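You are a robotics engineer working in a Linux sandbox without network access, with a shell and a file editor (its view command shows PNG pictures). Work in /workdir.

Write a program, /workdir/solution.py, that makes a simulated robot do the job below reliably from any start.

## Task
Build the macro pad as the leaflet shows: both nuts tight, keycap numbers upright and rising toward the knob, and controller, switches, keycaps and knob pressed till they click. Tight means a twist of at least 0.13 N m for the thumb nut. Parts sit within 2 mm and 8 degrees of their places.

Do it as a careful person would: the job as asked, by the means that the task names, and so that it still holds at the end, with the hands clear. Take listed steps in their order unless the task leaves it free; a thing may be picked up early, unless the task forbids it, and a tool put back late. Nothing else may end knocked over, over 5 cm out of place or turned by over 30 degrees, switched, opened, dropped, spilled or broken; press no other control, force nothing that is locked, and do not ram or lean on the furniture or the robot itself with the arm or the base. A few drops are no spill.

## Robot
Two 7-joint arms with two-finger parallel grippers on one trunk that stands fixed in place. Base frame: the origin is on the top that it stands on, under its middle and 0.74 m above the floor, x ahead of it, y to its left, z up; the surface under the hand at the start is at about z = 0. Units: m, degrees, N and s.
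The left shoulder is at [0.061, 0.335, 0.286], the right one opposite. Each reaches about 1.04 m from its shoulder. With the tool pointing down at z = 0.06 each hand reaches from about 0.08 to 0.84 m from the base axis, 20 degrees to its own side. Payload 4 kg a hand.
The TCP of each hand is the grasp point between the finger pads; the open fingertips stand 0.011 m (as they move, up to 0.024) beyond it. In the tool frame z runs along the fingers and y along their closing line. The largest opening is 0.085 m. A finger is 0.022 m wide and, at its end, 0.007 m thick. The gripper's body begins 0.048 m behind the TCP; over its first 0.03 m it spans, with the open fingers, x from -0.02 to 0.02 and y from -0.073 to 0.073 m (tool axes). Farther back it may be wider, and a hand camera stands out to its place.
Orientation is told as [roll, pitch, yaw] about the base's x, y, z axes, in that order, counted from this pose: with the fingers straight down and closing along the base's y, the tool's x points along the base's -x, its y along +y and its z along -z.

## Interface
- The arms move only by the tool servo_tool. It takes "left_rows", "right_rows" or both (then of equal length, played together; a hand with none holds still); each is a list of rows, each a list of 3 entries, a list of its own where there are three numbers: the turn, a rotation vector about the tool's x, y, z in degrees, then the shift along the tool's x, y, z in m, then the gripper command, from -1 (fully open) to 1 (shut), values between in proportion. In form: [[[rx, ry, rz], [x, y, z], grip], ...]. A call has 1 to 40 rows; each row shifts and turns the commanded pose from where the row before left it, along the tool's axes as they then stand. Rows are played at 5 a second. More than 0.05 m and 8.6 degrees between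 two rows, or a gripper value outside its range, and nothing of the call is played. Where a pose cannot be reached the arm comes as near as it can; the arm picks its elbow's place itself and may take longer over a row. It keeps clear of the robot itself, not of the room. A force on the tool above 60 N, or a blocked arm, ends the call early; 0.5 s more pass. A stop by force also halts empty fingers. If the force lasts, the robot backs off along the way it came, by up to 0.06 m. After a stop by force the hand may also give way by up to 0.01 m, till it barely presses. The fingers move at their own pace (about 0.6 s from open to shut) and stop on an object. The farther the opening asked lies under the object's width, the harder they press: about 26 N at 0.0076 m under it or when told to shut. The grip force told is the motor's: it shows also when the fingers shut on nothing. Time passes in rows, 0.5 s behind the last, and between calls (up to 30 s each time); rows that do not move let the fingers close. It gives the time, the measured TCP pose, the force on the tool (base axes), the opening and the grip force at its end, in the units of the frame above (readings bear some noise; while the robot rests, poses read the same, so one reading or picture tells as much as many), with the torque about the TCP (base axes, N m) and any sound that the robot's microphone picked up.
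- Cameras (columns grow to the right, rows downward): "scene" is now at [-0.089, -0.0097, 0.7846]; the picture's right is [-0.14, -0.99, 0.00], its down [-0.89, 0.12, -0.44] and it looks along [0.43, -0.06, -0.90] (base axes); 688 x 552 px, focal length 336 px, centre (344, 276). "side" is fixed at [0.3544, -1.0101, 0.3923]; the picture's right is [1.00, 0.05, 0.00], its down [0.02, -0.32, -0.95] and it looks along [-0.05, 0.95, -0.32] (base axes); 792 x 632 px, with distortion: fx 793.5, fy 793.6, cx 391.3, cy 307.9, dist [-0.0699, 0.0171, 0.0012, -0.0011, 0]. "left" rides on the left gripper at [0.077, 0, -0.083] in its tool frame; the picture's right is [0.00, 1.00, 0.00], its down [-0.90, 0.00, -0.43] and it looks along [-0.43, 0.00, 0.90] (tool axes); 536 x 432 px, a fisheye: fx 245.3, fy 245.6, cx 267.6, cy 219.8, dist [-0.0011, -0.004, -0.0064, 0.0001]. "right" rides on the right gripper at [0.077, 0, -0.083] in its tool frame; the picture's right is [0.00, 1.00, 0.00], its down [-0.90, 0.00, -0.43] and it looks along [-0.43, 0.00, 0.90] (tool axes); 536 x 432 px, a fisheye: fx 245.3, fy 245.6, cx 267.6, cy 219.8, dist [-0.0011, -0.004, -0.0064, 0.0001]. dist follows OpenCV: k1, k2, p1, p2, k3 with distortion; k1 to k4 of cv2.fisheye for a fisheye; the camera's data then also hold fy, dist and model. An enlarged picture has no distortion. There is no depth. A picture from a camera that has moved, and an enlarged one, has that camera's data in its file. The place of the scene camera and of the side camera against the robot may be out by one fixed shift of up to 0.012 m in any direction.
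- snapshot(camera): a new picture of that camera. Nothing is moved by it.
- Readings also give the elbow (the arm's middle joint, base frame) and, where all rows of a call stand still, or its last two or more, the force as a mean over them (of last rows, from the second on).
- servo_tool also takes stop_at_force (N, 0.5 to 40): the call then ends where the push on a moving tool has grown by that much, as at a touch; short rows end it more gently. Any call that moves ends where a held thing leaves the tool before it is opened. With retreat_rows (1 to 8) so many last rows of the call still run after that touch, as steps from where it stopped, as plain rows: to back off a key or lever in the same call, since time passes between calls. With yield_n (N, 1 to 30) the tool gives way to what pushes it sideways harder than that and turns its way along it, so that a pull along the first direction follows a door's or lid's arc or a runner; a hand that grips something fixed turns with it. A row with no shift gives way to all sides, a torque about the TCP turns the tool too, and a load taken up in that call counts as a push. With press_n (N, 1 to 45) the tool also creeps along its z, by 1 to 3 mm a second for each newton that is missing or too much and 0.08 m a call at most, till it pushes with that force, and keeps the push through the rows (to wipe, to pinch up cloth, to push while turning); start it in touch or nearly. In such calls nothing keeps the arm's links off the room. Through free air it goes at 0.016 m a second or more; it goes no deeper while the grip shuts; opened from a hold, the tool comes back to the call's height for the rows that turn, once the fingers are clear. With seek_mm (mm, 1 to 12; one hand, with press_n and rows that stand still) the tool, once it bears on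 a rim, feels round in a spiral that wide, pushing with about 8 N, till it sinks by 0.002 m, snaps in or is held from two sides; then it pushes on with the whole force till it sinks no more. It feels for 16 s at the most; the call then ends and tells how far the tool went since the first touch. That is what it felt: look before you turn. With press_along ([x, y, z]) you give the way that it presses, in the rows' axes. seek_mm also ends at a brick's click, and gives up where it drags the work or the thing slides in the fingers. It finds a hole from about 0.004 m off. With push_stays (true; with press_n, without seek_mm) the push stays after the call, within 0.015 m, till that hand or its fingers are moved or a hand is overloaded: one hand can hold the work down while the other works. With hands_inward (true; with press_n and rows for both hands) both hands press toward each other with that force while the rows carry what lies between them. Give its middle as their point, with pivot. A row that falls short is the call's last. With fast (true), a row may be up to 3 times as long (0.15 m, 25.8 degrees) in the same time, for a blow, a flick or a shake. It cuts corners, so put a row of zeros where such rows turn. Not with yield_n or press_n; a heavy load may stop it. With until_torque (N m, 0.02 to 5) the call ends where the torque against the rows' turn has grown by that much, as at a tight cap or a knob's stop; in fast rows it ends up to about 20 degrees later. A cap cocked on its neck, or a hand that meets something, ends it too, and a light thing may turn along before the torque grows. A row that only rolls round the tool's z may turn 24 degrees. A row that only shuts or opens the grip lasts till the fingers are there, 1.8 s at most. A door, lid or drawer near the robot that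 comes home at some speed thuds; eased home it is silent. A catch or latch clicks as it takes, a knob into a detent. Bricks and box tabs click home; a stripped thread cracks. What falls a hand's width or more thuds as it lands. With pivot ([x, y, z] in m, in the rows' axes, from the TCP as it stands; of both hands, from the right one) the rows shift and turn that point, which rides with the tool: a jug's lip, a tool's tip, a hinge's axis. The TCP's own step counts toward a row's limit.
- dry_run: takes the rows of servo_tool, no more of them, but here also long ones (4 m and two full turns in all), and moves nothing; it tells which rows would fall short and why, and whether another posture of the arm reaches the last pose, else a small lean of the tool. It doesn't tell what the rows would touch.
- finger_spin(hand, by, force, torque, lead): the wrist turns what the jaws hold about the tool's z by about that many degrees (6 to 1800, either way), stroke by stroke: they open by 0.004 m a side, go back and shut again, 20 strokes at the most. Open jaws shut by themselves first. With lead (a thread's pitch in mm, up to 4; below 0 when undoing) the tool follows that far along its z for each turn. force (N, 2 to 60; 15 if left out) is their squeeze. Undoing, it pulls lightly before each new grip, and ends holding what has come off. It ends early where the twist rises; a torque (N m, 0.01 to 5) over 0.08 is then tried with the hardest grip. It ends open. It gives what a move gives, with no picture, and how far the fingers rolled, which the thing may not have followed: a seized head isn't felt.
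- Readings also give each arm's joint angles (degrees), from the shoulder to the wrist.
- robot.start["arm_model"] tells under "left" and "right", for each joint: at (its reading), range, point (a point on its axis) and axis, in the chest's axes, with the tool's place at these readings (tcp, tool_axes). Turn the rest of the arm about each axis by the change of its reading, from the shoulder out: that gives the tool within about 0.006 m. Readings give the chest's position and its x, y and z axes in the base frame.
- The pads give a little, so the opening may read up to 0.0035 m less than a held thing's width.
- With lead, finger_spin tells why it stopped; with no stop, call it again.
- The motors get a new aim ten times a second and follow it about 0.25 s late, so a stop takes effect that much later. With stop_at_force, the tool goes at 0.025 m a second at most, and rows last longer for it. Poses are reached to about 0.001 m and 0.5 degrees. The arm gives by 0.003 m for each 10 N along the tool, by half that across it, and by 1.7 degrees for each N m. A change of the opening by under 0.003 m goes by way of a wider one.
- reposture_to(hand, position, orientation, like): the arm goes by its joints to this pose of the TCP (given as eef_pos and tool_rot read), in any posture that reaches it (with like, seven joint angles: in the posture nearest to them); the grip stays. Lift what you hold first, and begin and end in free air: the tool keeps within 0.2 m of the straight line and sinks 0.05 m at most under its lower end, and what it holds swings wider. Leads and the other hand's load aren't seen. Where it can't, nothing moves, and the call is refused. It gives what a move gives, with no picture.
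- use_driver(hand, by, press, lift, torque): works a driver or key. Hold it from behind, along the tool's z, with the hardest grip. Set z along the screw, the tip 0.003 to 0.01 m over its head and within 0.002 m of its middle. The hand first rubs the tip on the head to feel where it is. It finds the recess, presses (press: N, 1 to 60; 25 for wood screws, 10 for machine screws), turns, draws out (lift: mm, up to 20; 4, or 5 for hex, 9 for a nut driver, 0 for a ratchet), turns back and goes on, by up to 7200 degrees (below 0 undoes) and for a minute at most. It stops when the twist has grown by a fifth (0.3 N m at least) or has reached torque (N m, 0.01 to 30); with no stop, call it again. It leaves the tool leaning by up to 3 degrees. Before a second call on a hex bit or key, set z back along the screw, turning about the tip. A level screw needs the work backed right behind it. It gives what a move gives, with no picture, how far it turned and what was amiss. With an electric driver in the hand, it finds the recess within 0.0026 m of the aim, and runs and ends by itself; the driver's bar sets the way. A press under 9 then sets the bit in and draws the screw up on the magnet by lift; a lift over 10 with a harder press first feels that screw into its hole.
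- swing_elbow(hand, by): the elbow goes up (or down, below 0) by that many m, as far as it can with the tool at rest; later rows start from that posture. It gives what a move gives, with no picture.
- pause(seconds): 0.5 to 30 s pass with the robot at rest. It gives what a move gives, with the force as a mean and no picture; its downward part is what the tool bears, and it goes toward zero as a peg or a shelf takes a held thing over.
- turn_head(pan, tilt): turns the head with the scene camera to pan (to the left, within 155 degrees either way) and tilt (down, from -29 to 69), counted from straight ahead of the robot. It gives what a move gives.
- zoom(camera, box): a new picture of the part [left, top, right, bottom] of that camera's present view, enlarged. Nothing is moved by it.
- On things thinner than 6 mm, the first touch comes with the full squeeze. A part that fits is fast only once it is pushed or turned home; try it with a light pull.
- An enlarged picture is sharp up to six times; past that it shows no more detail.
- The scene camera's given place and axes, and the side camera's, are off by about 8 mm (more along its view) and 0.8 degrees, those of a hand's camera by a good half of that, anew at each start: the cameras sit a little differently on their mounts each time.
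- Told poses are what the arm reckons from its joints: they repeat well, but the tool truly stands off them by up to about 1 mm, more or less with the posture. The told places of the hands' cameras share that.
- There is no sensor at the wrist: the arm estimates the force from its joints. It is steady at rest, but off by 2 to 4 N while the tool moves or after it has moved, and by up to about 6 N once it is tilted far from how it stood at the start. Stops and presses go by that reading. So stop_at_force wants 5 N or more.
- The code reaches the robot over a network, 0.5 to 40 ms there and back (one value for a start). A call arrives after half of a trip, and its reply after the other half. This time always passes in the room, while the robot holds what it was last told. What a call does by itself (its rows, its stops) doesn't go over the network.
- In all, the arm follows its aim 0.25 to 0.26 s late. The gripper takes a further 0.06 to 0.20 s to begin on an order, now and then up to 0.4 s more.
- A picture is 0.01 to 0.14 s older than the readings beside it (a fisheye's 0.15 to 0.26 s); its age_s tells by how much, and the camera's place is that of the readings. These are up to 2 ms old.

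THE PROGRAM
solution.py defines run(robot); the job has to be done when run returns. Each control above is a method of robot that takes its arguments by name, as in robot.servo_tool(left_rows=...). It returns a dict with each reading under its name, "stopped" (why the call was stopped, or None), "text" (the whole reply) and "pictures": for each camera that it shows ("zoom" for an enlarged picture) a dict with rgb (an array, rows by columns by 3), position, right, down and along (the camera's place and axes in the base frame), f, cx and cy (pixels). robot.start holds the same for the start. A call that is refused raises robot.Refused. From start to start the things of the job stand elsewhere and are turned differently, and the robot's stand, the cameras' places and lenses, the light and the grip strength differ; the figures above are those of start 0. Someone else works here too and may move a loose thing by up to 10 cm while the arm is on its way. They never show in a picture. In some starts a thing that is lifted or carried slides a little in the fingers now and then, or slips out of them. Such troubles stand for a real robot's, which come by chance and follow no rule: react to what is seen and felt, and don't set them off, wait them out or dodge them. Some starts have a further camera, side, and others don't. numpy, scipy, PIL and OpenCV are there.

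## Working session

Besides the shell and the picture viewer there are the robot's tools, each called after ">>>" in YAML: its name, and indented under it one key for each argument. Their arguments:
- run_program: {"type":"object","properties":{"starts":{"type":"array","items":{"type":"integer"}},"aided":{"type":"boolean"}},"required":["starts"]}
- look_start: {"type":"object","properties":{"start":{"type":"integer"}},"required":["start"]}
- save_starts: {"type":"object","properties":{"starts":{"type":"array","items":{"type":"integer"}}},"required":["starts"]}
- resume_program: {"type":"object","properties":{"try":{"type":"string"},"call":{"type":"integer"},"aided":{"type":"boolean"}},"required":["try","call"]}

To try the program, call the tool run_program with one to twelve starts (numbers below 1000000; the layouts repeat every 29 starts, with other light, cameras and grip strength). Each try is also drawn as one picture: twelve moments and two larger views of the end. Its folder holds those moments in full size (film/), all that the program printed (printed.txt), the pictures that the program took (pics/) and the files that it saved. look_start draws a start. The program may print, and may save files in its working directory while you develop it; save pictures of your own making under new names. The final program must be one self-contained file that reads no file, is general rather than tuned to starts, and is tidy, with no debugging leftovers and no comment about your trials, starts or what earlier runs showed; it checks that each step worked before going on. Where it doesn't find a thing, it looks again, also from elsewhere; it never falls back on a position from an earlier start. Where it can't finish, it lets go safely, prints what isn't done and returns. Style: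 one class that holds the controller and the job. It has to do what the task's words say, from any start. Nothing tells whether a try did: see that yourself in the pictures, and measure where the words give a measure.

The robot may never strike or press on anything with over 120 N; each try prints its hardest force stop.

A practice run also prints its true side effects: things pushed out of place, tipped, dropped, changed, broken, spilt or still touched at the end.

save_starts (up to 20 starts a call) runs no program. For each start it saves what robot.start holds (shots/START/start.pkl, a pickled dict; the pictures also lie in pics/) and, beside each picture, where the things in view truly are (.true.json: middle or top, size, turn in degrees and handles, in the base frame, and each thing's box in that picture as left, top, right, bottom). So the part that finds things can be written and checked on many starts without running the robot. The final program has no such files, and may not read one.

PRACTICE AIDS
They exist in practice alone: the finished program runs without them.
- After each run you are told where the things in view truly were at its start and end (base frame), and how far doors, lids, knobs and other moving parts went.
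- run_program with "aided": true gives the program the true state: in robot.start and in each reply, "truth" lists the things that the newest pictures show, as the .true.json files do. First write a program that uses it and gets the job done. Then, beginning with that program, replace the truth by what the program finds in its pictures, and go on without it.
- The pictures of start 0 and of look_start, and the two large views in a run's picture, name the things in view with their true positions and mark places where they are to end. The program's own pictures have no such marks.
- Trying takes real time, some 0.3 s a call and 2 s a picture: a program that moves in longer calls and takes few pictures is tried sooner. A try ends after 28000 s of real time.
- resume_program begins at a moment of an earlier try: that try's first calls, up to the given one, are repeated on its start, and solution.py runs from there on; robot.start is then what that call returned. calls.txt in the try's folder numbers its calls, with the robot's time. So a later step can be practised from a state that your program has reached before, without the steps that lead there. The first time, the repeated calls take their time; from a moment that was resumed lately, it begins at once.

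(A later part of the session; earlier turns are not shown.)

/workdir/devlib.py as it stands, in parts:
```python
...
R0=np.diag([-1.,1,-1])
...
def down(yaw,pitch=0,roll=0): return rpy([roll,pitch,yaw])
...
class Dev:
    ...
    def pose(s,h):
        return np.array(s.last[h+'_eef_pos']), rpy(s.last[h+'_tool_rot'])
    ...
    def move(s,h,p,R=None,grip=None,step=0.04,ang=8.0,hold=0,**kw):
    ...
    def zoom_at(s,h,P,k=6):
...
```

```bash
cd /workdir; d=$(ls -d runs/* | tail -1); cat $d/printed.txt | cut -c1-260; ls $d/pics
```

```text
/workdir/runs/003_start2 2
move left t=1.7 real=1.0 err=[ 0.1  0.5 -1.1] ang=0.10 F=[-0.1, -0.3, 1.0] w=0.0851 gf=0.0 stop=None j=[16.0, 11.1, -26.8, 96.9, 5.3, 73.1, 136.1]
t: 1.7
left_eef_pos: [0.3501, 0.1005, 0.2989]
left_tool_rot: [0.0, -0.1, 0.0]
left_wrist_force: [-0.1, -0.3, 1.0]
left_moment: [0.06, -0.08, 0.04]
left_width: 0.0851
left_grasp_force: 0.0
left_joint angles: [16.0, 11.1, -26.8, 96.9, 5.3, 73.1, 136.1]
left_elbow: [0.1369, 0.3139, 0.6989]
right_eef_pos: [0.4464, -0.3091, 0.3055]
right_tool_rot: [0.1, 0.0, 0.0]
right_wrist_force: [0.5, 0.5, 0.2]
right_moment: [-0.03, -0.03, 0.07]
right_width: 0.0851
right_grasp_force: 0.0
right_joint angles: [-48.4, 37.7, -89.5, 92.3, 37.7, 87.8, 137.3]
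right_elbow: [0.219, -0.526, 0.622]
left joints allow a turn about the tool's z of: [40.0, -320.0]
chest position: [-0.0002, -0.0001, 0.2858]
chest axes: [[1.0, 0.0001, 0.0], [-0.0001, 1.0, 0.0], [0.0, 0.0, 1.0]]
head pan, tilt: [3.1, 68.8]
dict_keys([])
move left t=4.5 real=1.5 err=[ 0.4 -0.9  1.3] ang=0.10 F=[0.3, 0.2, -0.8] w=0.0851 gf=0.0 stop=None j=[44.8, 25.8, -17.1, 137.8, 23.3, 18.8, 97.6]
zoom 0.8 s
5.85 times; it has an f, cx and cy of its own {'position': array([0.1231, 0.1019, 0.1415]), 'right': array([-5.e-04,  1.e+00, -3.e-04]), 'down': array([9.022e-01, 6.000e-04, 4.314e-01]), 'along': array([ 0.4314, -0.    , -0.9022]), 'f': 1434.5, 'cx': 256.2, 'c
move left t=6.7 real=1.3 err=[ 0.5  0.2 -0.4] ang=0.10 F=[-0.3, 0.0, -0.3] w=0.0851 gf=0.0 stop=None j=[32.9, 29.2, -32.8, 137.5, 42.4, 23.1, 137.7]
zoom 0.9 s
5.85 times; it has an f, cx and cy of its own {'position': array([0.162 , 0.1694, 0.1401]), 'right': array([0.8659, 0.5002, 0.0012]), 'down': array([ 0.4516, -0.7829,  0.4281]), 'along': array([ 0.2151, -0.3701, -0.9037]), 'f': 1434.5, 'cx': 274.8, 'cy': 145.5
move left t=11.1 real=3.3 err=[-0.1  0.6 -0.8] ang=0.28 F=[0.0, -0.2, 0.0] w=0.0851 gf=0.1 stop=None j=[56.5, 24.9, -1.9, 138.4, 2.6, 16.9, 59.5]
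zoom 0.7 s
5.86 times; it has an f, cx and cy of its own {'position': array([0.161 , 0.0366, 0.1394]), 'right': array([-0.8645,  0.5027,  0.0029]), 'down': array([0.4544, 0.779 , 0.4319]), 'along': array([ 0.2149,  0.3747, -0.9019]), 'f': 1436.5, 'cx': 274.5, 'cy': 151.6
taken
move left t=13.3 real=1.3 err=[-0.5  0.2  0.1] ang=0.58 F=[-0.5, 0.8, 0.0] w=0.0851 gf=0.0 stop=None j=[37.0, 8.9, -23.7, 130.3, 5.5, 41.2, 115.1]
move left t=15.7 real=2.0 err=[-0.4 -0.8  0.3] ang=0.37 F=[-0.1, -1.2, 0.0] w=0.0851 gf=0.0 stop=None j=[15.6, 19.4, -13.0, 112.9, 5.6, 48.7, 148.6]
move left t=17.6 real=1.1 err=[ 1.6  0.9 -0.6] ang=0.36 F=[-0.1, -0.1, 0.1] w=0.0851 gf=0.0 stop=None j=[19.0, 31.1, -9.0, 119.8, 9.7, 29.7, 144.6]
zoom 0.7 s
move left t=18.8 real=0.8 err=[-1.  -0.4  0.4] ang=0.28 F=[0.8, 0.5, -0.5] w=0.0851 gf=0.2 stop=None j=[15.0, 19.1, -13.9, 113.4, 6.1, 48.0, 148.0]
move left t=19.9 real=0.8 err=[-0.1 -0.1 -0.5] ang=0.30 F=[-0.2, 0.6, 0.3] w=0.0851 gf=0.0 stop=None j=[27.5, 24.5, -13.3, 104.7, 7.2, 51.5, 136.1]
move left t=21.0 real=0.7 err=[-0.4  0.   0.2] ang=0.44 F=[-0.3, -0.5, 1.8] w=0.0851 gf=0.0 stop=None j=[28.6, 35.1, -11.6, 110.8, 11.1, 35.4, 132.4]
zoom 0.7 s
move left t=22.9 real=1.1 err=[ 0.3  0.2 -0.5] ang=0.30 F=[-0.1, -0.3, -0.2] w=0.0851 gf=0.1 stop=None j=[26.4, 24.7, -14.2, 104.7, 7.3, 51.5, 136.2]
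move left t=24.0 real=0.7 err=[ 0.3 -0.5 -0.1] ang=0.30 F=[0.0, 0.6, 0.8] w=0.0851 gf=0.0 stop=None j=[37.3, 31.3, -13.1, 92.9, 8.3, 56.8, 126.7]
move left t=25.9 real=1.3 err=[0.  0.5 0.6] ang=0.22 F=[-0.2, 0.0, 0.0] w=0.0851 gf=0.0 stop=None j=[37.9, 40.1, -12.0, 99.3, 11.7, 41.7, 123.9]
zoom 0.7 s
move left t=27.7 real=1.0 err=[ 0.5  0.2 -0.7] ang=0.32 F=[0.8, -0.2, 0.2] w=0.0851 gf=0.0 stop=None j=[36.8, 31.3, -13.6, 93.1, 8.5, 56.7, 127.1]
move left t=33.4 real=3.0 err=[  59.7 -138.9    1.2] ang=1.30 F=[-0.5, -1.1, 0.3] w=0.0851 gf=0.1 stop=stopped in row 9 (left hand): the arm was blocked (upper arm on something outside); the commanded pose is now the measured one j=[-34.3, 54.0, -108.2, 135.6,
move left t=35.1 real=1.2 err=[  50.5 -130.7   86.4] ang=2.05 F=[1.1, 0.0, 0.6] w=0.0851 gf=0.0 stop=stopped in row 3 (left hand): the arm was blocked (upper arm on something outside); the commanded pose is now the measured one j=[-33.9, 54.3, -106.8, 138.8, 5
zoom 0.7 s
move left t=36.0 real=0.9 err=[  43.3 -114.   -11.8] ang=3.01 F=[1.7, -0.4, 0.8] w=0.0851 gf=0.1 stop=stopped in row 2 (left hand): the arm was blocked (upper arm on something outside); the commanded pose is now the measured one j=[-37.2, 54.4, -109.7, 140.7, 
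move right t=38.1 real=1.6 err=[-0.7  0.2  0. ] ang=0.25 F=[1.1, -1.5, 0.2] w=0.0851 gf=0.1 stop=None j=[-7.6, 30.0, -74.4, 122.5, 36.3, 54.9, 92.4]
move right t=39.2 real=0.9 err=[0.5 0.7 0. ] ang=0.10 F=[1.6, -0.8, -1.1] w=0.0851 gf=0.1 stop=None j=[7.3, 39.1, -55.0, 130.1, 54.9, 39.1, 76.9]
zoom 0.9 s
move right t=40.3 real=0.8 err=[ 0.  -1.2  0.1] ang=0.33 F=[-0.4, -0.4, -3.0] w=0.0851 gf=0.0 stop=None j=[-8.5, 29.3, -74.1, 122.9, 35.6, 53.8, 93.9]
move right t=41.8 real=1.2 err=[ 0.2 -0.2  0. ] ang=0.36 F=[0.3, -0.4, -0.8] w=0.0851 gf=0.1 stop=None j=[-29.7, 34.9, -76.8, 119.7, 40.4, 58.4, 111.8]
move right t=43.0 real=0.9 err=[-0.4  0.5  0.1] ang=0.32 F=[0.5, 0.4, -0.3] w=0.0851 gf=0.0 stop=None j=[-16.4, 42.9, -59.0, 127.2, 57.6, 44.1, 97.0]
zoom 0.7 s
move right t=44.3 real=0.8 err=[-0.3 -0.6  0.2] ang=0.30 F=[-0.8, -0.9, 1.0] w=0.0851 gf=0.0 stop=None j=[-28.9, 33.7, -75.6, 119.9, 39.8, 57.9, 112.2]
move right t=46.7 real=2.3 err=[ 0.7  1.1 -0.7] ang=0.22 F=[0.0, -0.4, -0.1] w=0.0851 gf=0.1 stop=None j=[-65.2, 41.9, -81.2, 119.3, 47.6, 62.9, 140.7]
move right t=48.7 real=1.2 err=[ 0.1 -1.4  0.5] ang=0.47 F=[0.2, 1.4, -0.4] w=0.0851 gf=0.0 stop=None j=[-56.1, 49.9, -65.4, 125.9, 63.9, 50.4, 128.6]
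zoom 0.7 s
move right t=49.8 real=0.9 err=[-1.1  0.8  0. ] ang=0.58 F=[0.5, 0.4, -1.1] w=0.0851 gf=0.0 stop=None j=[-65.3, 41.3, -81.3, 119.9, 47.8, 62.6, 140.3]
move right t=50.9 real=0.8 err=[0.6 0.2 0.3] ang=0.54 F=[1.6, -1.4, -0.5] w=0.0851 gf=0.2 stop=None j=[-54.3, 33.1, -84.1, 129.0, 41.8, 55.3, 123.9]
move right t=52.2 real=0.8 err=[ 0.   1.2 -0.4] ang=0.68 F=[1.5, -0.3, 0.4] w=0.0851 gf=0.2 stop=None j=[-37.1, 41.9, -60.5, 136.8, 64.4, 39.4, 106.1]
zoom 0.7 s
move right t=53.3 real=0.7 err=[-0.6 -0.4  0.6] ang=0.22 F=[0.7, 0.7, -0.3] w=0.0851 gf=0.0 stop=None j=[-54.9, 32.1, -83.6, 129.2, 40.8, 54.4, 125.8]
000_left.json
000_left.png
000_right.json
000_right.png
000_scene.json
000_scene.png
000_side.json
000_side.png
003_zoom.json
003_zoom.png
006_zoom.json
006_zoom.png
008_zoom.json
008_zoom.png
009_left.json
009_left.png
014_zoom.json
014_zoom.png
019_zoom.json
019_zoom.png
024_zoom.json
024_zoom.png
029_zoom.json
029_zoom.png
034_zoom.json
034_zoom.png
038_zoom.json
038_zoom.png
043_zoom.json
043_zoom.png
048_zoom.json
048_zoom.png
```

```bash
cd /workdir; cat > mont.py <<'EOF'
import sys,cv2,numpy as np
def mont(files,out,cols=3,scale=1.0,label=True):
    ims=[cv2.imread(f) if isinstance(f,str) else f for f in files]
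    if scale!=1: ims=[cv2.resize(i,None,fx=scale,fy=scale,interpolation=cv2.INTER_AREA if scale<1 else cv2.INTER_CUBIC) for i in ims]
    h=max(i.shape[0] for i in ims); w=max(i.shape[1] for i in ims)
    rows=(len(ims)+cols-1)//cols
    M=np.zeros((rows*h,cols*w,3),np.uint8)
    for k,i in enumerate(ims):
        i=i.copy()
        if label and isinstance(files[k],str): cv2.putText(i,files[k].split('/')[-1][:-4],(3,12),0,0.45,(0,255,255),1)
        M[k//cols*h:k//cols*h+i.shape[0],k%cols*w:k%cols*w+i.shape[1]]=i
    cv2.imwrite(out,M)
if __name__=='__main__':
    mont(sys.argv[4:],sys.argv[1],int(sys.argv[2]),float(sys.argv[3]))
EOF
d=runs/003_start2/pics; python3 mont.py pics/a.png 3 1 $d/003_zoom.png $d/006_zoom.png $d/008_zoom.png $d/014_zoom.png $d/019_zoom.png $d/024_zoom.png;  python3 mont.py pics/b.png 3 1 $d/009_left.png $d/034_zoom.png $d/038_zoom.png $d/043_zoom.png $d/048_zoom.png; cat $d/003_zoom.json $d/009_left.json
```

```text
{"position": [0.1231, 0.1019, 0.1415], "right": [-0.0005, 1.0, -0.0003], "down": [0.9022, 0.0006, 0.4314], "along": [0.4314, -0.0, -0.9022], "f": 1434.5, "cx": 256.2, "cy": 157.5, "age_s": 0.163}{"position": [0.161, 0.0366, 0.1394], "right": [-0.8645, 0.5027, 0.0029], "down": [0.4544, 0.779, 0.4319], "along": [0.2149, 0.3747, -0.9019], "f": 245.3, "cx": 267.6, "cy": 219.8, "fy": 245.6, "dist": [-0.0011, -0.004, -0.0064, 0.0001], "model": "fisheye", "age_s": 0.171}
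```

View /workdir/pics/a.png

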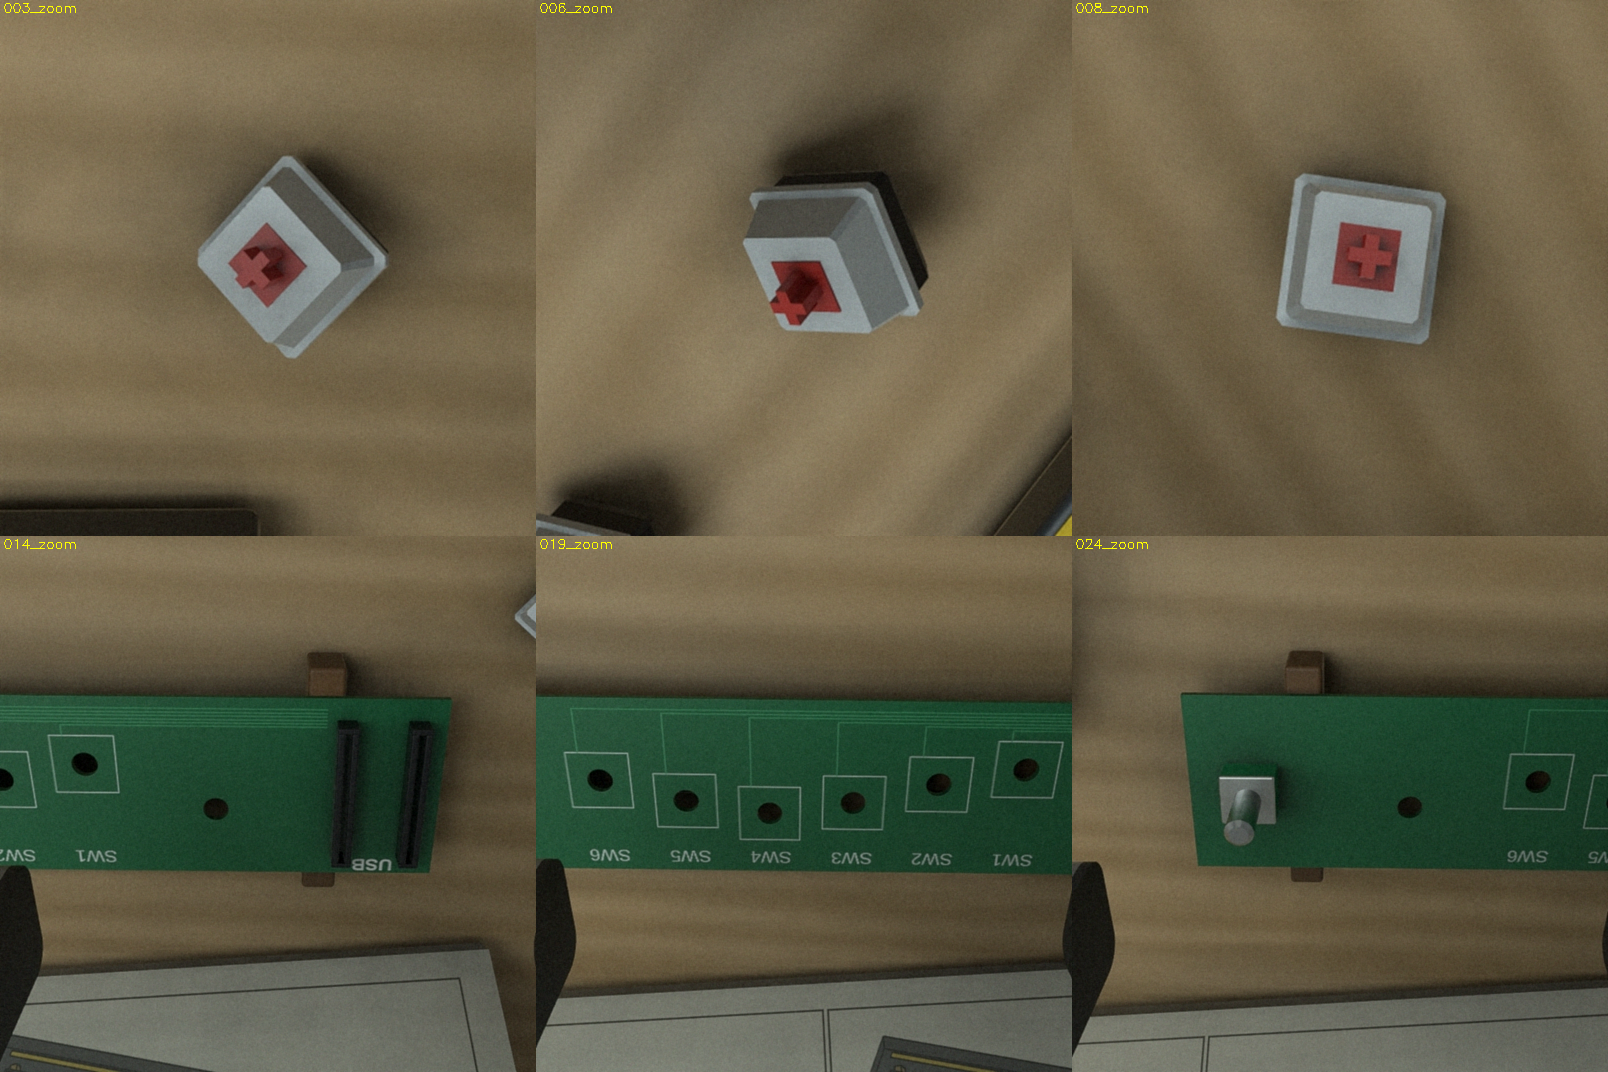

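View /workdir/pics/b.png

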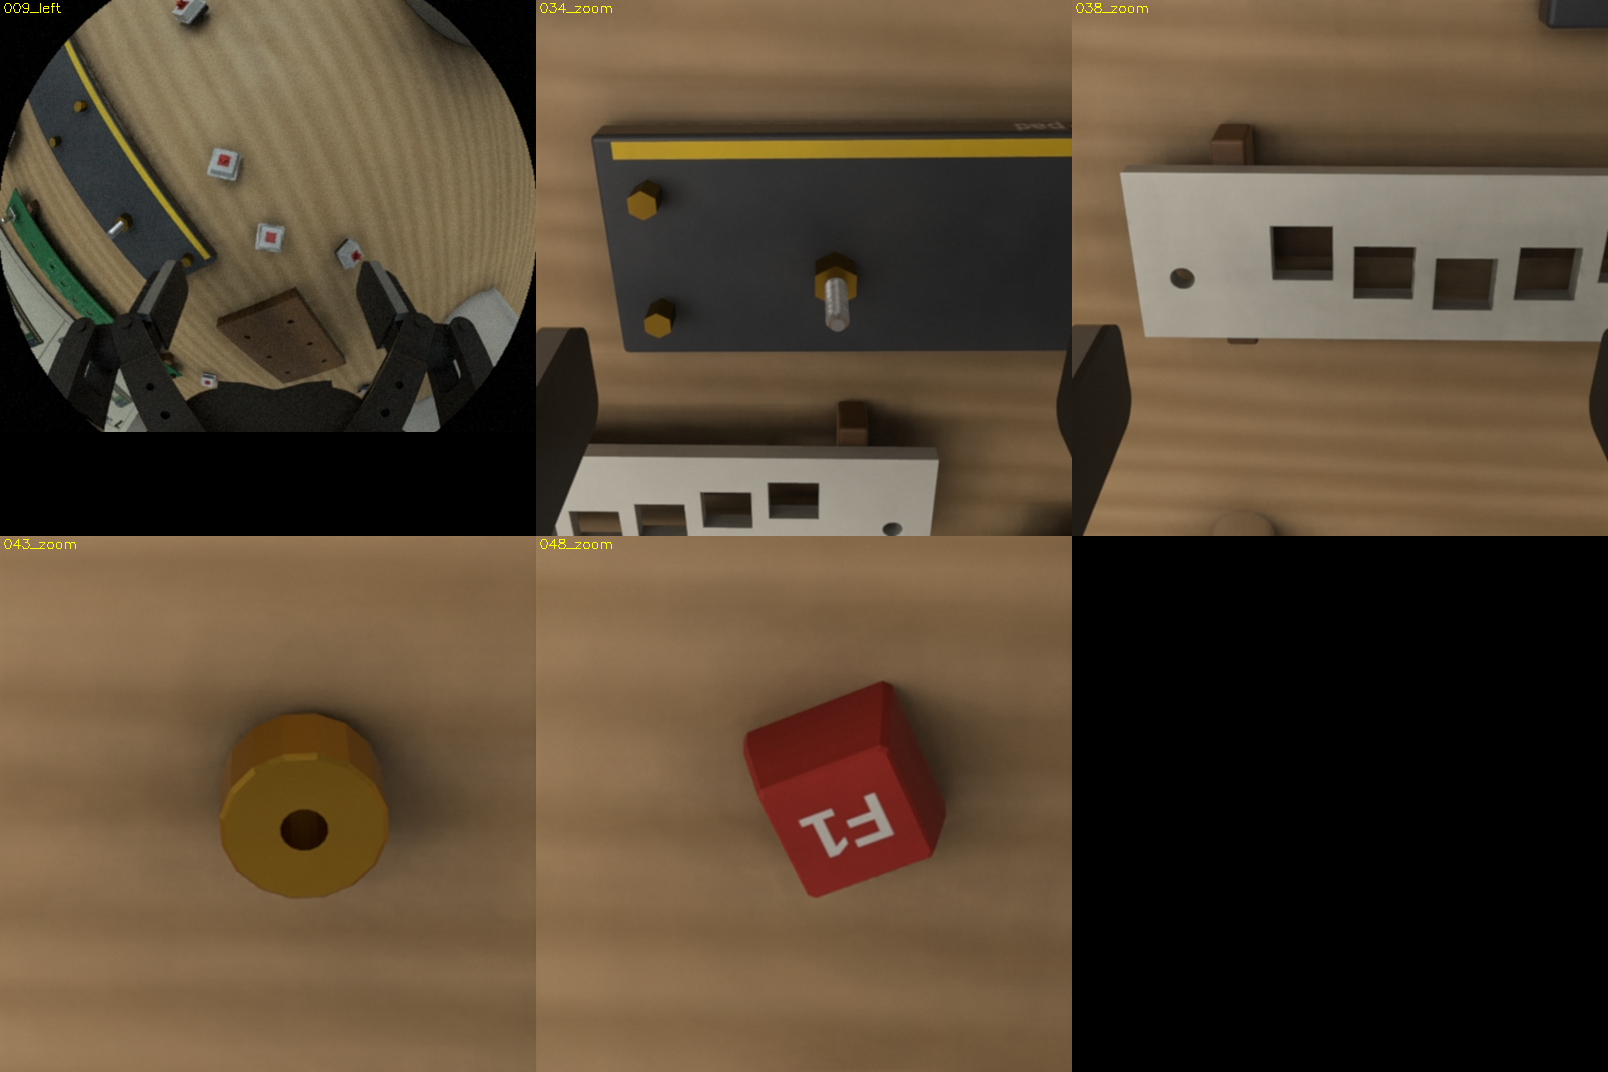

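```bash
cd /workdir
python3 - <<'EOF'
import pickle,numpy as np
from scipy.spatial.transform import Rotation as Rot
np.set_printoptions(precision=4,suppress=True,linewidth=150)
for st in (0,5):
  s=pickle.load(open(f'/workdir/shots/{st}/start.pkl','rb'))
  for h in ('left','right'):
    m=s['arm_model'][h]
    P=np.array(m['point'])+s['chest position']; A=np.array(m['axis']); A/=np.linalg.norm(A,axis=1)[:,None]
    tcp=np.array(m['tcp'])+s['chest position']; ax=np.array(m['tool_axes'])
    for i in range(7):
        R=Rot.from_rotvec(A[i]*np.radians(-m['at'][i])).as_matrix()
        P[i+1:]=(P[i+1:]-P[i])@R.T+P[i]; A[i+1:]=A[i+1:]@R.T; tcp=R@(tcp-P[i])+P[i]; ax=ax@R.T
    print(h);print(np.hstack([P,A]));print(tcp,ax.ravel())
EOF
```

```text
left
[[ 0.0598  0.33    0.1575  0.      0.     -1.    ]
 [ 0.0598  0.3354  0.2858  0.0001  1.      0.    ]
 [ 0.0597  0.3418  0.4962 -0.0001  0.      1.    ]
 [ 0.0598  0.3354  0.7066  0.      1.     -0.0001]
 [ 0.0598  0.329   0.915  -0.     -0.      1.    ]
 [ 0.0599  0.3289  1.021   0.0001  1.     -0.    ]
 [ 0.0599  0.3287  1.1884 -0.      0.      1.    ]]
[0.0599 0.3287 1.3305] [-1. -0. -0.  0. -1.  0. -0.  0.  1.]
right
[[ 0.0598 -0.33    0.1575  0.      0.      1.    ]
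 [ 0.0598 -0.3354  0.2858 -0.0001  1.      0.    ]
 [ 0.0597 -0.3418  0.4962 -0.      0.     -1.    ]
 [ 0.0598 -0.3354  0.7066 -0.      1.     -0.    ]
 [ 0.0598 -0.3291  0.915  -0.     -0.     -1.    ]
 [ 0.0597 -0.3289  1.021   0.      1.     -0.    ]
 [ 0.0598 -0.3287  1.1885 -0.     -0.0001 -1.    ]]
[ 0.0598 -0.3286  1.3305] [-1.     -0.0001  0.      0.0001 -1.      0.0001  0.      0.0001  1.    ]
left
[[ 0.0601  0.3299  0.1575  0.      0.     -1.    ]
 [ 0.0601  0.3353  0.2858  0.      1.      0.    ]
 [ 0.06    0.3417  0.4962 -0.0001  0.0001  1.    ]
 [ 0.0601  0.3353  0.7065  0.0001  1.      0.    ]
 [ 0.06    0.3289  0.915  -0.     -0.      1.    ]
 [ 0.06    0.3287  1.0209  0.0001  1.     -0.    ]
 [ 0.0599  0.3285  1.1884 -0.0001  0.      1.    ]]
[0.0599 0.3285 1.3304] [-1.      0.0002 -0.0002 -0.0002 -1.      0.     -0.0001  0.      1.    ]
right
[[ 0.0601 -0.3301  0.1575  0.      0.      1.    ]
 [ 0.0601 -0.3354  0.2858 -0.      1.      0.    ]
 [ 0.0601 -0.3418  0.4962  0.0001  0.     -1.    ]
 [ 0.0601 -0.3355  0.7066 -0.0001  1.     -0.    ]
 [ 0.0601 -0.3291  0.915   0.     -0.0001 -1.    ]
 [ 0.0601 -0.3289  1.0209 -0.0001  1.     -0.0001]
 [ 0.0601 -0.3287  1.1883  0.0001 -0.0001 -1.    ]]
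[ 0.0601 -0.3287  1.3304] [-1.     -0.0001 -0.0002  0.0001 -1.      0.0001 -0.0001  0.0001  1.    ]
```

```bash
cd /workdir; cat >> devlib.py <<'EOF'

SIGN={'left':np.array([-1,1,1,1,1,1,1.]),'right':np.array([1,1,-1,1,-1,1,-1.])}
def Rz(a): c,s=np.cos(a),np.sin(a); return np.array([[c,-s,0],[s,c,0],[0,0,1]])
def Ry(a): c,s=np.cos(a),np.sin(a); return np.array([[c,0,s],[0,1,0],[-s,0,c]])
def ik(h,p,R,psi,L1=0.4208,L2=0.3143):
    S=np.array([0.06,0.33 if h=='left' else -0.33,0.2858]); W=p-0.3095*R[:,2]
    d=np.linalg.norm(W-S); n=(W-S)/d
    a=(L1*L1-L2*L2+d*d)/(2*d); r=np.sqrt(max(L1*L1-a*a,1e-6))
    up=np.array([0,0,1.])-n[2]*n; up/=np.linalg.norm(up); lf=np.cross(up,n)
    E=S+a*n+r*(np.cos(np.radians(psi))*up+np.sin(np.radians(psi))*lf)
    u=(E-S)/L1; v=(W-E)/np.linalg.norm(W-E)
    q1=np.arctan2(u[1],u[0]); q2=np.arccos(u[2]); A=Rz(q1)@Ry(q2); w=A.T@v
    q3=np.arctan2(w[1],w[0]); q4=np.arccos(w[2]); A=A@Rz(q3)@Ry(q4); M=A.T@R@Rz(np.pi)
    q5=np.arctan2(M[1,2],M[0,2]); q6=np.arccos(M[2,2]); q7=np.arctan2(M[2,1],-M[2,0])
    return np.degrees([q1,q2,q3,q4,q5,q6,q7])*SIGN[h]
def go(d,h,p,R,psi=0):
    q=ik(h,np.array(p,float),R,psi); t=time.time()
    o=Rot.from_matrix(R@R0).as_euler('xyz',degrees=True)
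    try: d.last=d.r.reposture_to(hand=h,position=[float(x) for x in p],orientation=o.tolist(),like=q.tolist())
    except d.r.Refused as e: print('REFUSED',np.round(q),e); return None
    a,B=d.pose(h)
    print(f"go {h} t={d.last['t']} real={time.time()-t:.1f} err={np.round((a-p)*1000,1)} ang={np.degrees(Rot.from_matrix(B.T@R).magnitude()):.2f} stop={d.last['stopped']} like={np.round(q)} j={d.last[h+'_joint angles']}")
    return d.last
def view(P,yaw,pitch,dist):
    R=down(yaw,pitch); return np.array(P)-R[:,2]*dist,R
EOF
cat > solution.py <<'EOF'
import sys,os; sys.path.insert(0,'/workdir')
from devlib import *
def run(robot):
    d=Dev(robot); out=[]
    def shot(name,h,P,k):
        r=d.zoom_at(h,P,k); pic=r['pictures']['zoom']; pic['tool']=d.pose(h); pic['width']=d.last[h+'_width']; pic['hand']=h; pic['name']=name; out.append(pic)
        pickle.dump(out,open('shots.pkl','wb'))
    r=robot.zoom(camera='scene',box=[370,150,540,320])
    r=go(d,'left',[0.35,0.3,0.3],down(0)); print(r['text'])
    def survey(name,h,P,views,k,psi=0):
        for yaw,pitch,dist in views:
            p,R=view(P,yaw,pitch,dist)
            d.move(h,d.pose(h)[0]+[0,0,0.04])
            if go(d,h,p+[0,0,0.04],R,psi) is None: continue
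            d.move(h,p,R,hold=2); shot(name,h,P,k)
    go(d,'right',[0.3,-0.25,0.15],down(0),-20)
    for g in (-1,0,0.5,1):
        d.move('right',d.pose('right')[0],grip=g,hold=4)
        p,R=d.pose('right')
        shot('finger','right',p,2)
    shot('finger','right',p,4)
    d.move('right',d.pose('right')[0],grip=-1,hold=4)
    V=[(0,0,.05),(90,0,.05),(-90,0,.05),(170,0,.05),(0,-20,.06),(0,25,.06)]
    survey('cap','right',[0.326,-0.303,0.006],V[:3]+V[4:5],6,-20)
    survey('nut','right',[0.38,-0.402,0.006],V[:2]+V[4:5],6,-20)
    survey('base','right',[0.269,-0.12,0.015],[(0,0,.07),(90,0,.07),(-90,0,.07),(170,0,.07),(0,-20,.08)],3,-20)
    survey('base','right',[0.269,-0.031,0.015],[(0,0,.22),(90,0,.22)],2,-20)
    survey('plate','right',[0.353,-0.165,0.015],[(0,0,.12),(90,0,.12),(-90,0,.12),(0,-20,.12)],2,-20)
    d.move('right',d.pose('right')[0]+[0,0,0.1])
    go(d,'right',[0.3,-0.45,0.3],down(0),-20)
    survey('base','left',[0.269,0.06,0.015],[(0,0,.07),(90,0,.07),(-90,0,.07),(0,-20,.08)],3)
    survey('switch','left',[0.2,0.051,0.008],[(0,0,.05),(90,0,.05),(-90,0,.05),(45,-35,.06),(-45,-35,.06),(135,-35,.06)],6)
    survey('board','left',[0.39,0.18,0.015],[(0,0,.06),(90,0,.06),(-90,0,.06),(0,-25,.08)],4)
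    survey('board','left',[0.39,-0.02,0.015],[(0,0,.06),(90,0,.06),(-90,0,.06),(0,-25,.08)],4)
    survey('board','left',[0.39,0.08,0.015],[(0,0,.07),(0,0,.22)],2)
    d.move('left',d.pose('left')[0]+[0,0,0.1])
    for y in (0.1,0.06,0.02,-0.02):
        p,R=d.pose('left'); rows=d.rows('left',np.array([y,0.03,0.03]),down(90),n=1)
        r=robot.dry_run(left_rows=rows); print(y,r['text'])
EOF
```

```text
(no output)
```

>>> run_program:
  starts: [2]

```text
start 2: the program ran to its end; ended at 393 s after 168 calls; force stops 0; side effects: none; picture: runs/004_start2/film.png
truly, at the start (base frame, m): macro pad base middle [0.269, -0.031, 0.017], turned -89.0 degrees; circuit board middle [0.39, 0.079, 0.023], turned -90.0 degrees; switch plate middle [0.353, -0.165, 0.014], turned -90.0 degrees; thumb nut middle [0.38, -0.402, 0.006], turned 149.0 degrees; thumb nut middle [0.094, -0.075, 0.006], turned -163.0 degrees; blue controller middle [0.203, 0.372, 0.006], turned -133.0 degrees; key switch middle [0.131, -0.124, 0.008], turned -101.0 degrees; key switch middle [0.2, 0.103, 0.008], turned 51.0 degrees; key switch middle [0.352, 0.229, 0.008], turned 49.0 degrees; key switch middle [0.162, 0.139, 0.008], turned 2.0 degrees; key switch middle [0.169, -0.035, 0.008], turned 113.0 degrees; key switch middle [0.199, 0.051, 0.008], turned 45.0 degrees; red keycap middle [0.326, -0.303, 0.006], turned -67.0 degrees; orange keycap middle [0.385, -0.305, 0.006], turned 6.0 degrees; yellow keycap middle [0.193, -0.358, 0.006], turned -113.0 degrees; green keycap middle [0.463, -0.342, 0.006], turned -71.0 degrees
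truly, at the end (base frame, m): macro pad base middle [0.269, -0.031, 0.017], turned -89.0 degrees; circuit board middle [0.39, 0.079, 0.023], turned -90.0 degrees; switch plate middle [0.353, -0.165, 0.014], turned -90.0 degrees; thumb nut middle [0.38, -0.402, 0.006], turned 149.0 degrees; thumb nut middle [0.094, -0.075, 0.006], turned -163.0 degrees; blue controller middle [0.203, 0.372, 0.006], turned -133.0 degrees; key switch middle [0.131, -0.124, 0.008], turned -101.0 degrees; key switch middle [0.2, 0.103, 0.008], turned 51.0 degrees; key switch middle [0.352, 0.229, 0.008], turned 49.0 degrees; key switch middle [0.162, 0.139, 0.008], turned 2.0 degrees; key switch middle [0.169, -0.035, 0.008], turned 113.0 degrees; key switch middle [0.199, 0.051, 0.008], turned 45.0 degrees; red keycap middle [0.326, -0.303, 0.006], turned -67.0 degrees; orange keycap middle [0.385, -0.305, 0.006], turned 6.0 degrees; yellow keycap middle [0.193, -0.358, 0.006], turned -113.0 degrees; green keycap middle [0.463, -0.342, 0.006], turned -71.0 degrees
-0.   49. -137.] j=[47.6, 35.1, 1.7, 95.8, -1.3, 49.0, -135.1]
move left t=368.7 real=0.8 err=[-0.2  0.1  0. ] ang=0.41 F=[0.9, -0.5, 1.3] w=0.0851 gf=0.0 stop=None j=[47.8, 39.1, 2.0, 97.3, -1.9, 43.9, -135.1]
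zoom 0.7 s
move left t=369.4 real=0.5 err=[-0.5 -0.3  0.4] ang=0.10 F=[1.7, -1.4, 0.4] w=0.0851 gf=0.0 stop=None j=[48.1, 35.2, 2.4, 95.4, -1.9, 49.6, -135.1]
go left t=380.9 real=6.8 err=[ 0.3  0.1 -0.1] ang=0.38 stop=None like=[ 65.  28.  -0. 115.  43.  34.  80.] j=[62.3, 27.8, -2.6, 114.8, 44.6, 34.4, 78.5]
move left t=382.0 real=1.0 err=[-0.6  0.2  0.3] ang=0.44 F=[0.3, -1.0, 0.9] w=0.0851 gf=0.0 stop=None j=[65.5, 32.9, 1.1, 116.7, 50.6, 29.0, 71.0]
zoom 0.7 s
move left t=382.7 real=0.6 err=[ 0.1 -0.3  0.2] ang=0.10 F=[1.2, -1.5, 0.6] w=0.0851 gf=0.1 stop=None j=[62.2, 28.0, -3.4, 114.6, 45.4, 35.2, 78.0]
go left t=386.6 real=2.6 err=[ 0.2  0.2 -0.4] ang=0.35 stop=None like=[ 37.  27.  -0. 108.   0.  44. 143.] j=[35.9, 27.5, -1.7, 108.2, 1.5, 44.3, 141.3]
move left t=387.7 real=0.7 err=[-0.2 -0.1  0.6] ang=0.52 F=[0.1, -0.1, 0.9] w=0.0851 gf=0.1 stop=None j=[34.8, 31.9, -2.7, 110.4, 1.6, 37.8, 141.9]
zoom 0.7 s
move left t=388.4 real=0.6 err=[-0.3  0.2  0.1] ang=0.14 F=[0.6, 0.4, -0.9] w=0.0851 gf=0.0 stop=None j=[35.6, 27.3, -1.4, 108.2, 0.4, 44.3, 143.1]
go left t=390.4 real=1.1 err=[-0.5  0.1 -0.1] ang=0.20 stop=None like=[ 37.  16.  -0.  93.   0.  70. 143.] j=[34.3, 16.4, -3.6, 93.3, 1.0, 70.4, 141.8]
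move left t=391.6 real=0.6 err=[ 0.7 -0.1  0.5] ang=0.40 F=[0.2, -0.1, 1.9] w=0.0851 gf=0.1 stop=None j=[33.9, 18.6, -4.1, 98.0, 1.4, 63.5, 142.0]
zoom 0.6 s
move left t=392.7 real=0.6 err=[-0.5 -0.3 -0.5] ang=0.14 F=[0.0, -0.1, 0.3] w=0.0851 gf=0.1 stop=None j=[33.1, 14.3, -5.2, 84.7, 1.3, 80.8, 142.1]
0.1 left hand would fall short: row 1 (row 1: the arm would meet the robot's body; short by 0.007 m and 2.0 degrees; no clear posture reaches the last pose from here; it does with the tool turned by [-21.0, 21.0, 0.0] degrees about the base axes)
0.06 left hand would fall short: row 1 (row 1: the arm would meet the robot's body; short by 0.044 m and 9.0 degrees; no clear posture reaches the last pose from here)
0.02 left hand would fall short: row 1 (row 1: the arm would meet the robot's body; short by 0.053 m and 10.0 degrees; no clear posture reaches the last pose from here)
-0.02 left hand would fall short: row 1 (row 1: the arm would meet the robot's body; short by 0.082 m and 14.0 degrees; no clear posture reaches the last pose from here)
```

```bash
cd /workdir; d=$(ls -d runs/* | tail -1); grep -v -e '^zoom' $d/printed.txt | grep -e '^go' -e REFUSED -e 'stop=s' -e 'w=0.0[0-7]' | cut -c1-220 | awk 'NR<16 || /REFUSED/ || /stop=s/'
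```

```text
go left t=3.1 real=2.2 err=[ 0.   0.  -0.2] ang=0.30 stop=None like=[-174.    1.  180.  109.   -0.   72.  174.] j=[2.6, -1.1, -2.9, 109.1, -0.1, 71.8, 174.5]
go right t=6.0 real=2.3 err=[-0.4  0.  -0.4] ang=0.10 stop=None like=[-40.  17. -71. 133.  24.  43. 132.] j=[-37.7, 19.7, -68.4, 132.0, 26.9, 43.9, 130.5]
move right t=9.4 real=1.0 err=[0. 0. 0.] ang=0.00 F=[0.7, 0.1, -1.8] w=0.0422 gf=0.0 stop=None j=[-37.8, 19.7, -68.4, 131.9, 26.9, 43.9, 130.5]
move right t=11.2 real=1.0 err=[ 0.   0.  -0.1] ang=0.00 F=[0.8, 0.0, -1.8] w=0.0215 gf=0.1 stop=None j=[-37.8, 19.7, -68.4, 131.9, 26.9, 43.9, 130.5]
go right t=17.9 real=1.2 err=[-0.3 -0.1  0.1] ang=0.14 stop=None like=[-33.  24. -50. 136.  35.  33. 135.] j=[-32.1, 25.8, -48.7, 134.7, 36.9, 33.2, 134.2]
go right t=34.0 real=9.4 err=[-0.1  0.  -0.5] ang=0.25 stop=None like=[ -33.   24.  -50.  136.   35.   33. -135.] j=[-28.5, 24.0, -43.4, 135.0, 32.8, 31.2, -131.0]
go right t=45.4 real=5.4 err=[ 0.4 -0.1 -0.2] ang=0.30 stop=None like=[-33.  24. -50. 136.  35.  33.  45.] j=[-31.3, 25.3, -47.5, 134.9, 36.4, 32.5, 44.6]
REFUSED [-38.  18. -63. 157. 103.  23.  59.] it found no way there; nothing moved
go right t=54.2 real=3.5 err=[-0.1  0.   0. ] ang=0.10 stop=None like=[-44.  28. -43. 126.  32.  37. 159.] j=[-44.6, 30.0, -42.7, 124.4, 33.7, 37.7, 158.1]
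go right t=70.2 real=8.6 err=[ 0.4  0.3 -0.1] ang=0.22 stop=None like=[ -44.   28.  -43.  126.   32.   37. -111.] j=[-41.6, 28.4, -38.3, 124.7, 30.3, 35.9, -108.4]
go right t=83.4 real=5.8 err=[ 0.8 -0.1  0.5] ang=0.19 stop=None like=[-62.  22. -54. 147.  93.  13. 103.] j=[-74.7, 48.0, -85.6, 145.1, 89.8, 46.9, 103.6]
go right t=89.4 real=3.3 err=[-0.2  0.3  0.1] ang=0.37 stop=None like=[  4.  23. -52. 129.  28.  40. 103.] j=[4.8, 24.5, -52.1, 127.6, 30.5, 40.8, 102.0]
go right t=105.5 real=7.8 err=[ 0.1 -0.2 -0.1] ang=0.28 stop=None like=[   4.   23.  -52.  129.   28.   40. -167.] j=[8.3, 22.5, -46.5, 127.8, 26.3, 39.1, -163.3]
go right t=116.8 real=5.5 err=[ 0.3  0.3 -0.2] ang=0.17 stop=None like=[  4.  23. -52. 129.  28.  40.  13.] j=[5.3, 24.4, -51.2, 127.5, 29.8, 40.7, 12.6]
go right t=124.5 real=3.7 err=[ 0.2  0.3 -0.2] ang=0.17 stop=None like=[  4.  23. -52. 129.  28.  40. -87.] j=[7.1, 23.2, -48.1, 127.6, 27.1, 39.6, -84.3]
REFUSED [ 94.  28.  -0. 164. 141.  44. -14.] it found no way there; nothing moved
```

```bash
cd /workdir; cp runs/004_start2/shots.pkl dev/s2.pkl; python3 - <<'EOF'
import pickle,cv2,numpy as np
from mont import mont
S=pickle.load(open('dev/s2.pkl','rb'))
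print([(i,s['name']) for i,s in enumerate(S)])
def im(i): 
    a=S[i]['rgb'][:,:,::-1].copy(); cv2.putText(a,str(i),(3,14),0,0.5,(0,255,255),1); return a
mont([im(i) for i in range(5)]+[cv2.imread('runs/004_start2/pics/001_zoom.png')[:536,:536]],'pics/a.png',3)
mont([im(i) for i,s in enumerate(S) if s['name']=='switch'],'pics/b.png',3)
EOF
```

```text
[(0, 'finger'), (1, 'finger'), (2, 'finger'), (3, 'finger'), (4, 'finger'), (5, 'cap'), (6, 'cap'), (7, 'cap'), (8, 'nut'), (9, 'nut'), (10, 'nut'), (11, 'base'), (12, 'base'), (13, 'base'), (14, 'base'), (15, 'base'), (16, 'base'), (17, 'base'), (18, 'plate'), (19, 'plate'), (20, 'plate'), (21, 'plate'), (22, 'base'), (23, 'base'), (24, 'base'), (25, 'base'), (26, 'switch'), (27, 'switch'), (28, 'switch'), (29, 'switch'), (30, 'switch'), (31, 'board'), (32, 'board'), (33, 'board'), (34, 'board'), (35, 'board'), (36, 'board'), (37, 'board'), (38, 'board'), (39, 'board'), (40, 'board')]
```

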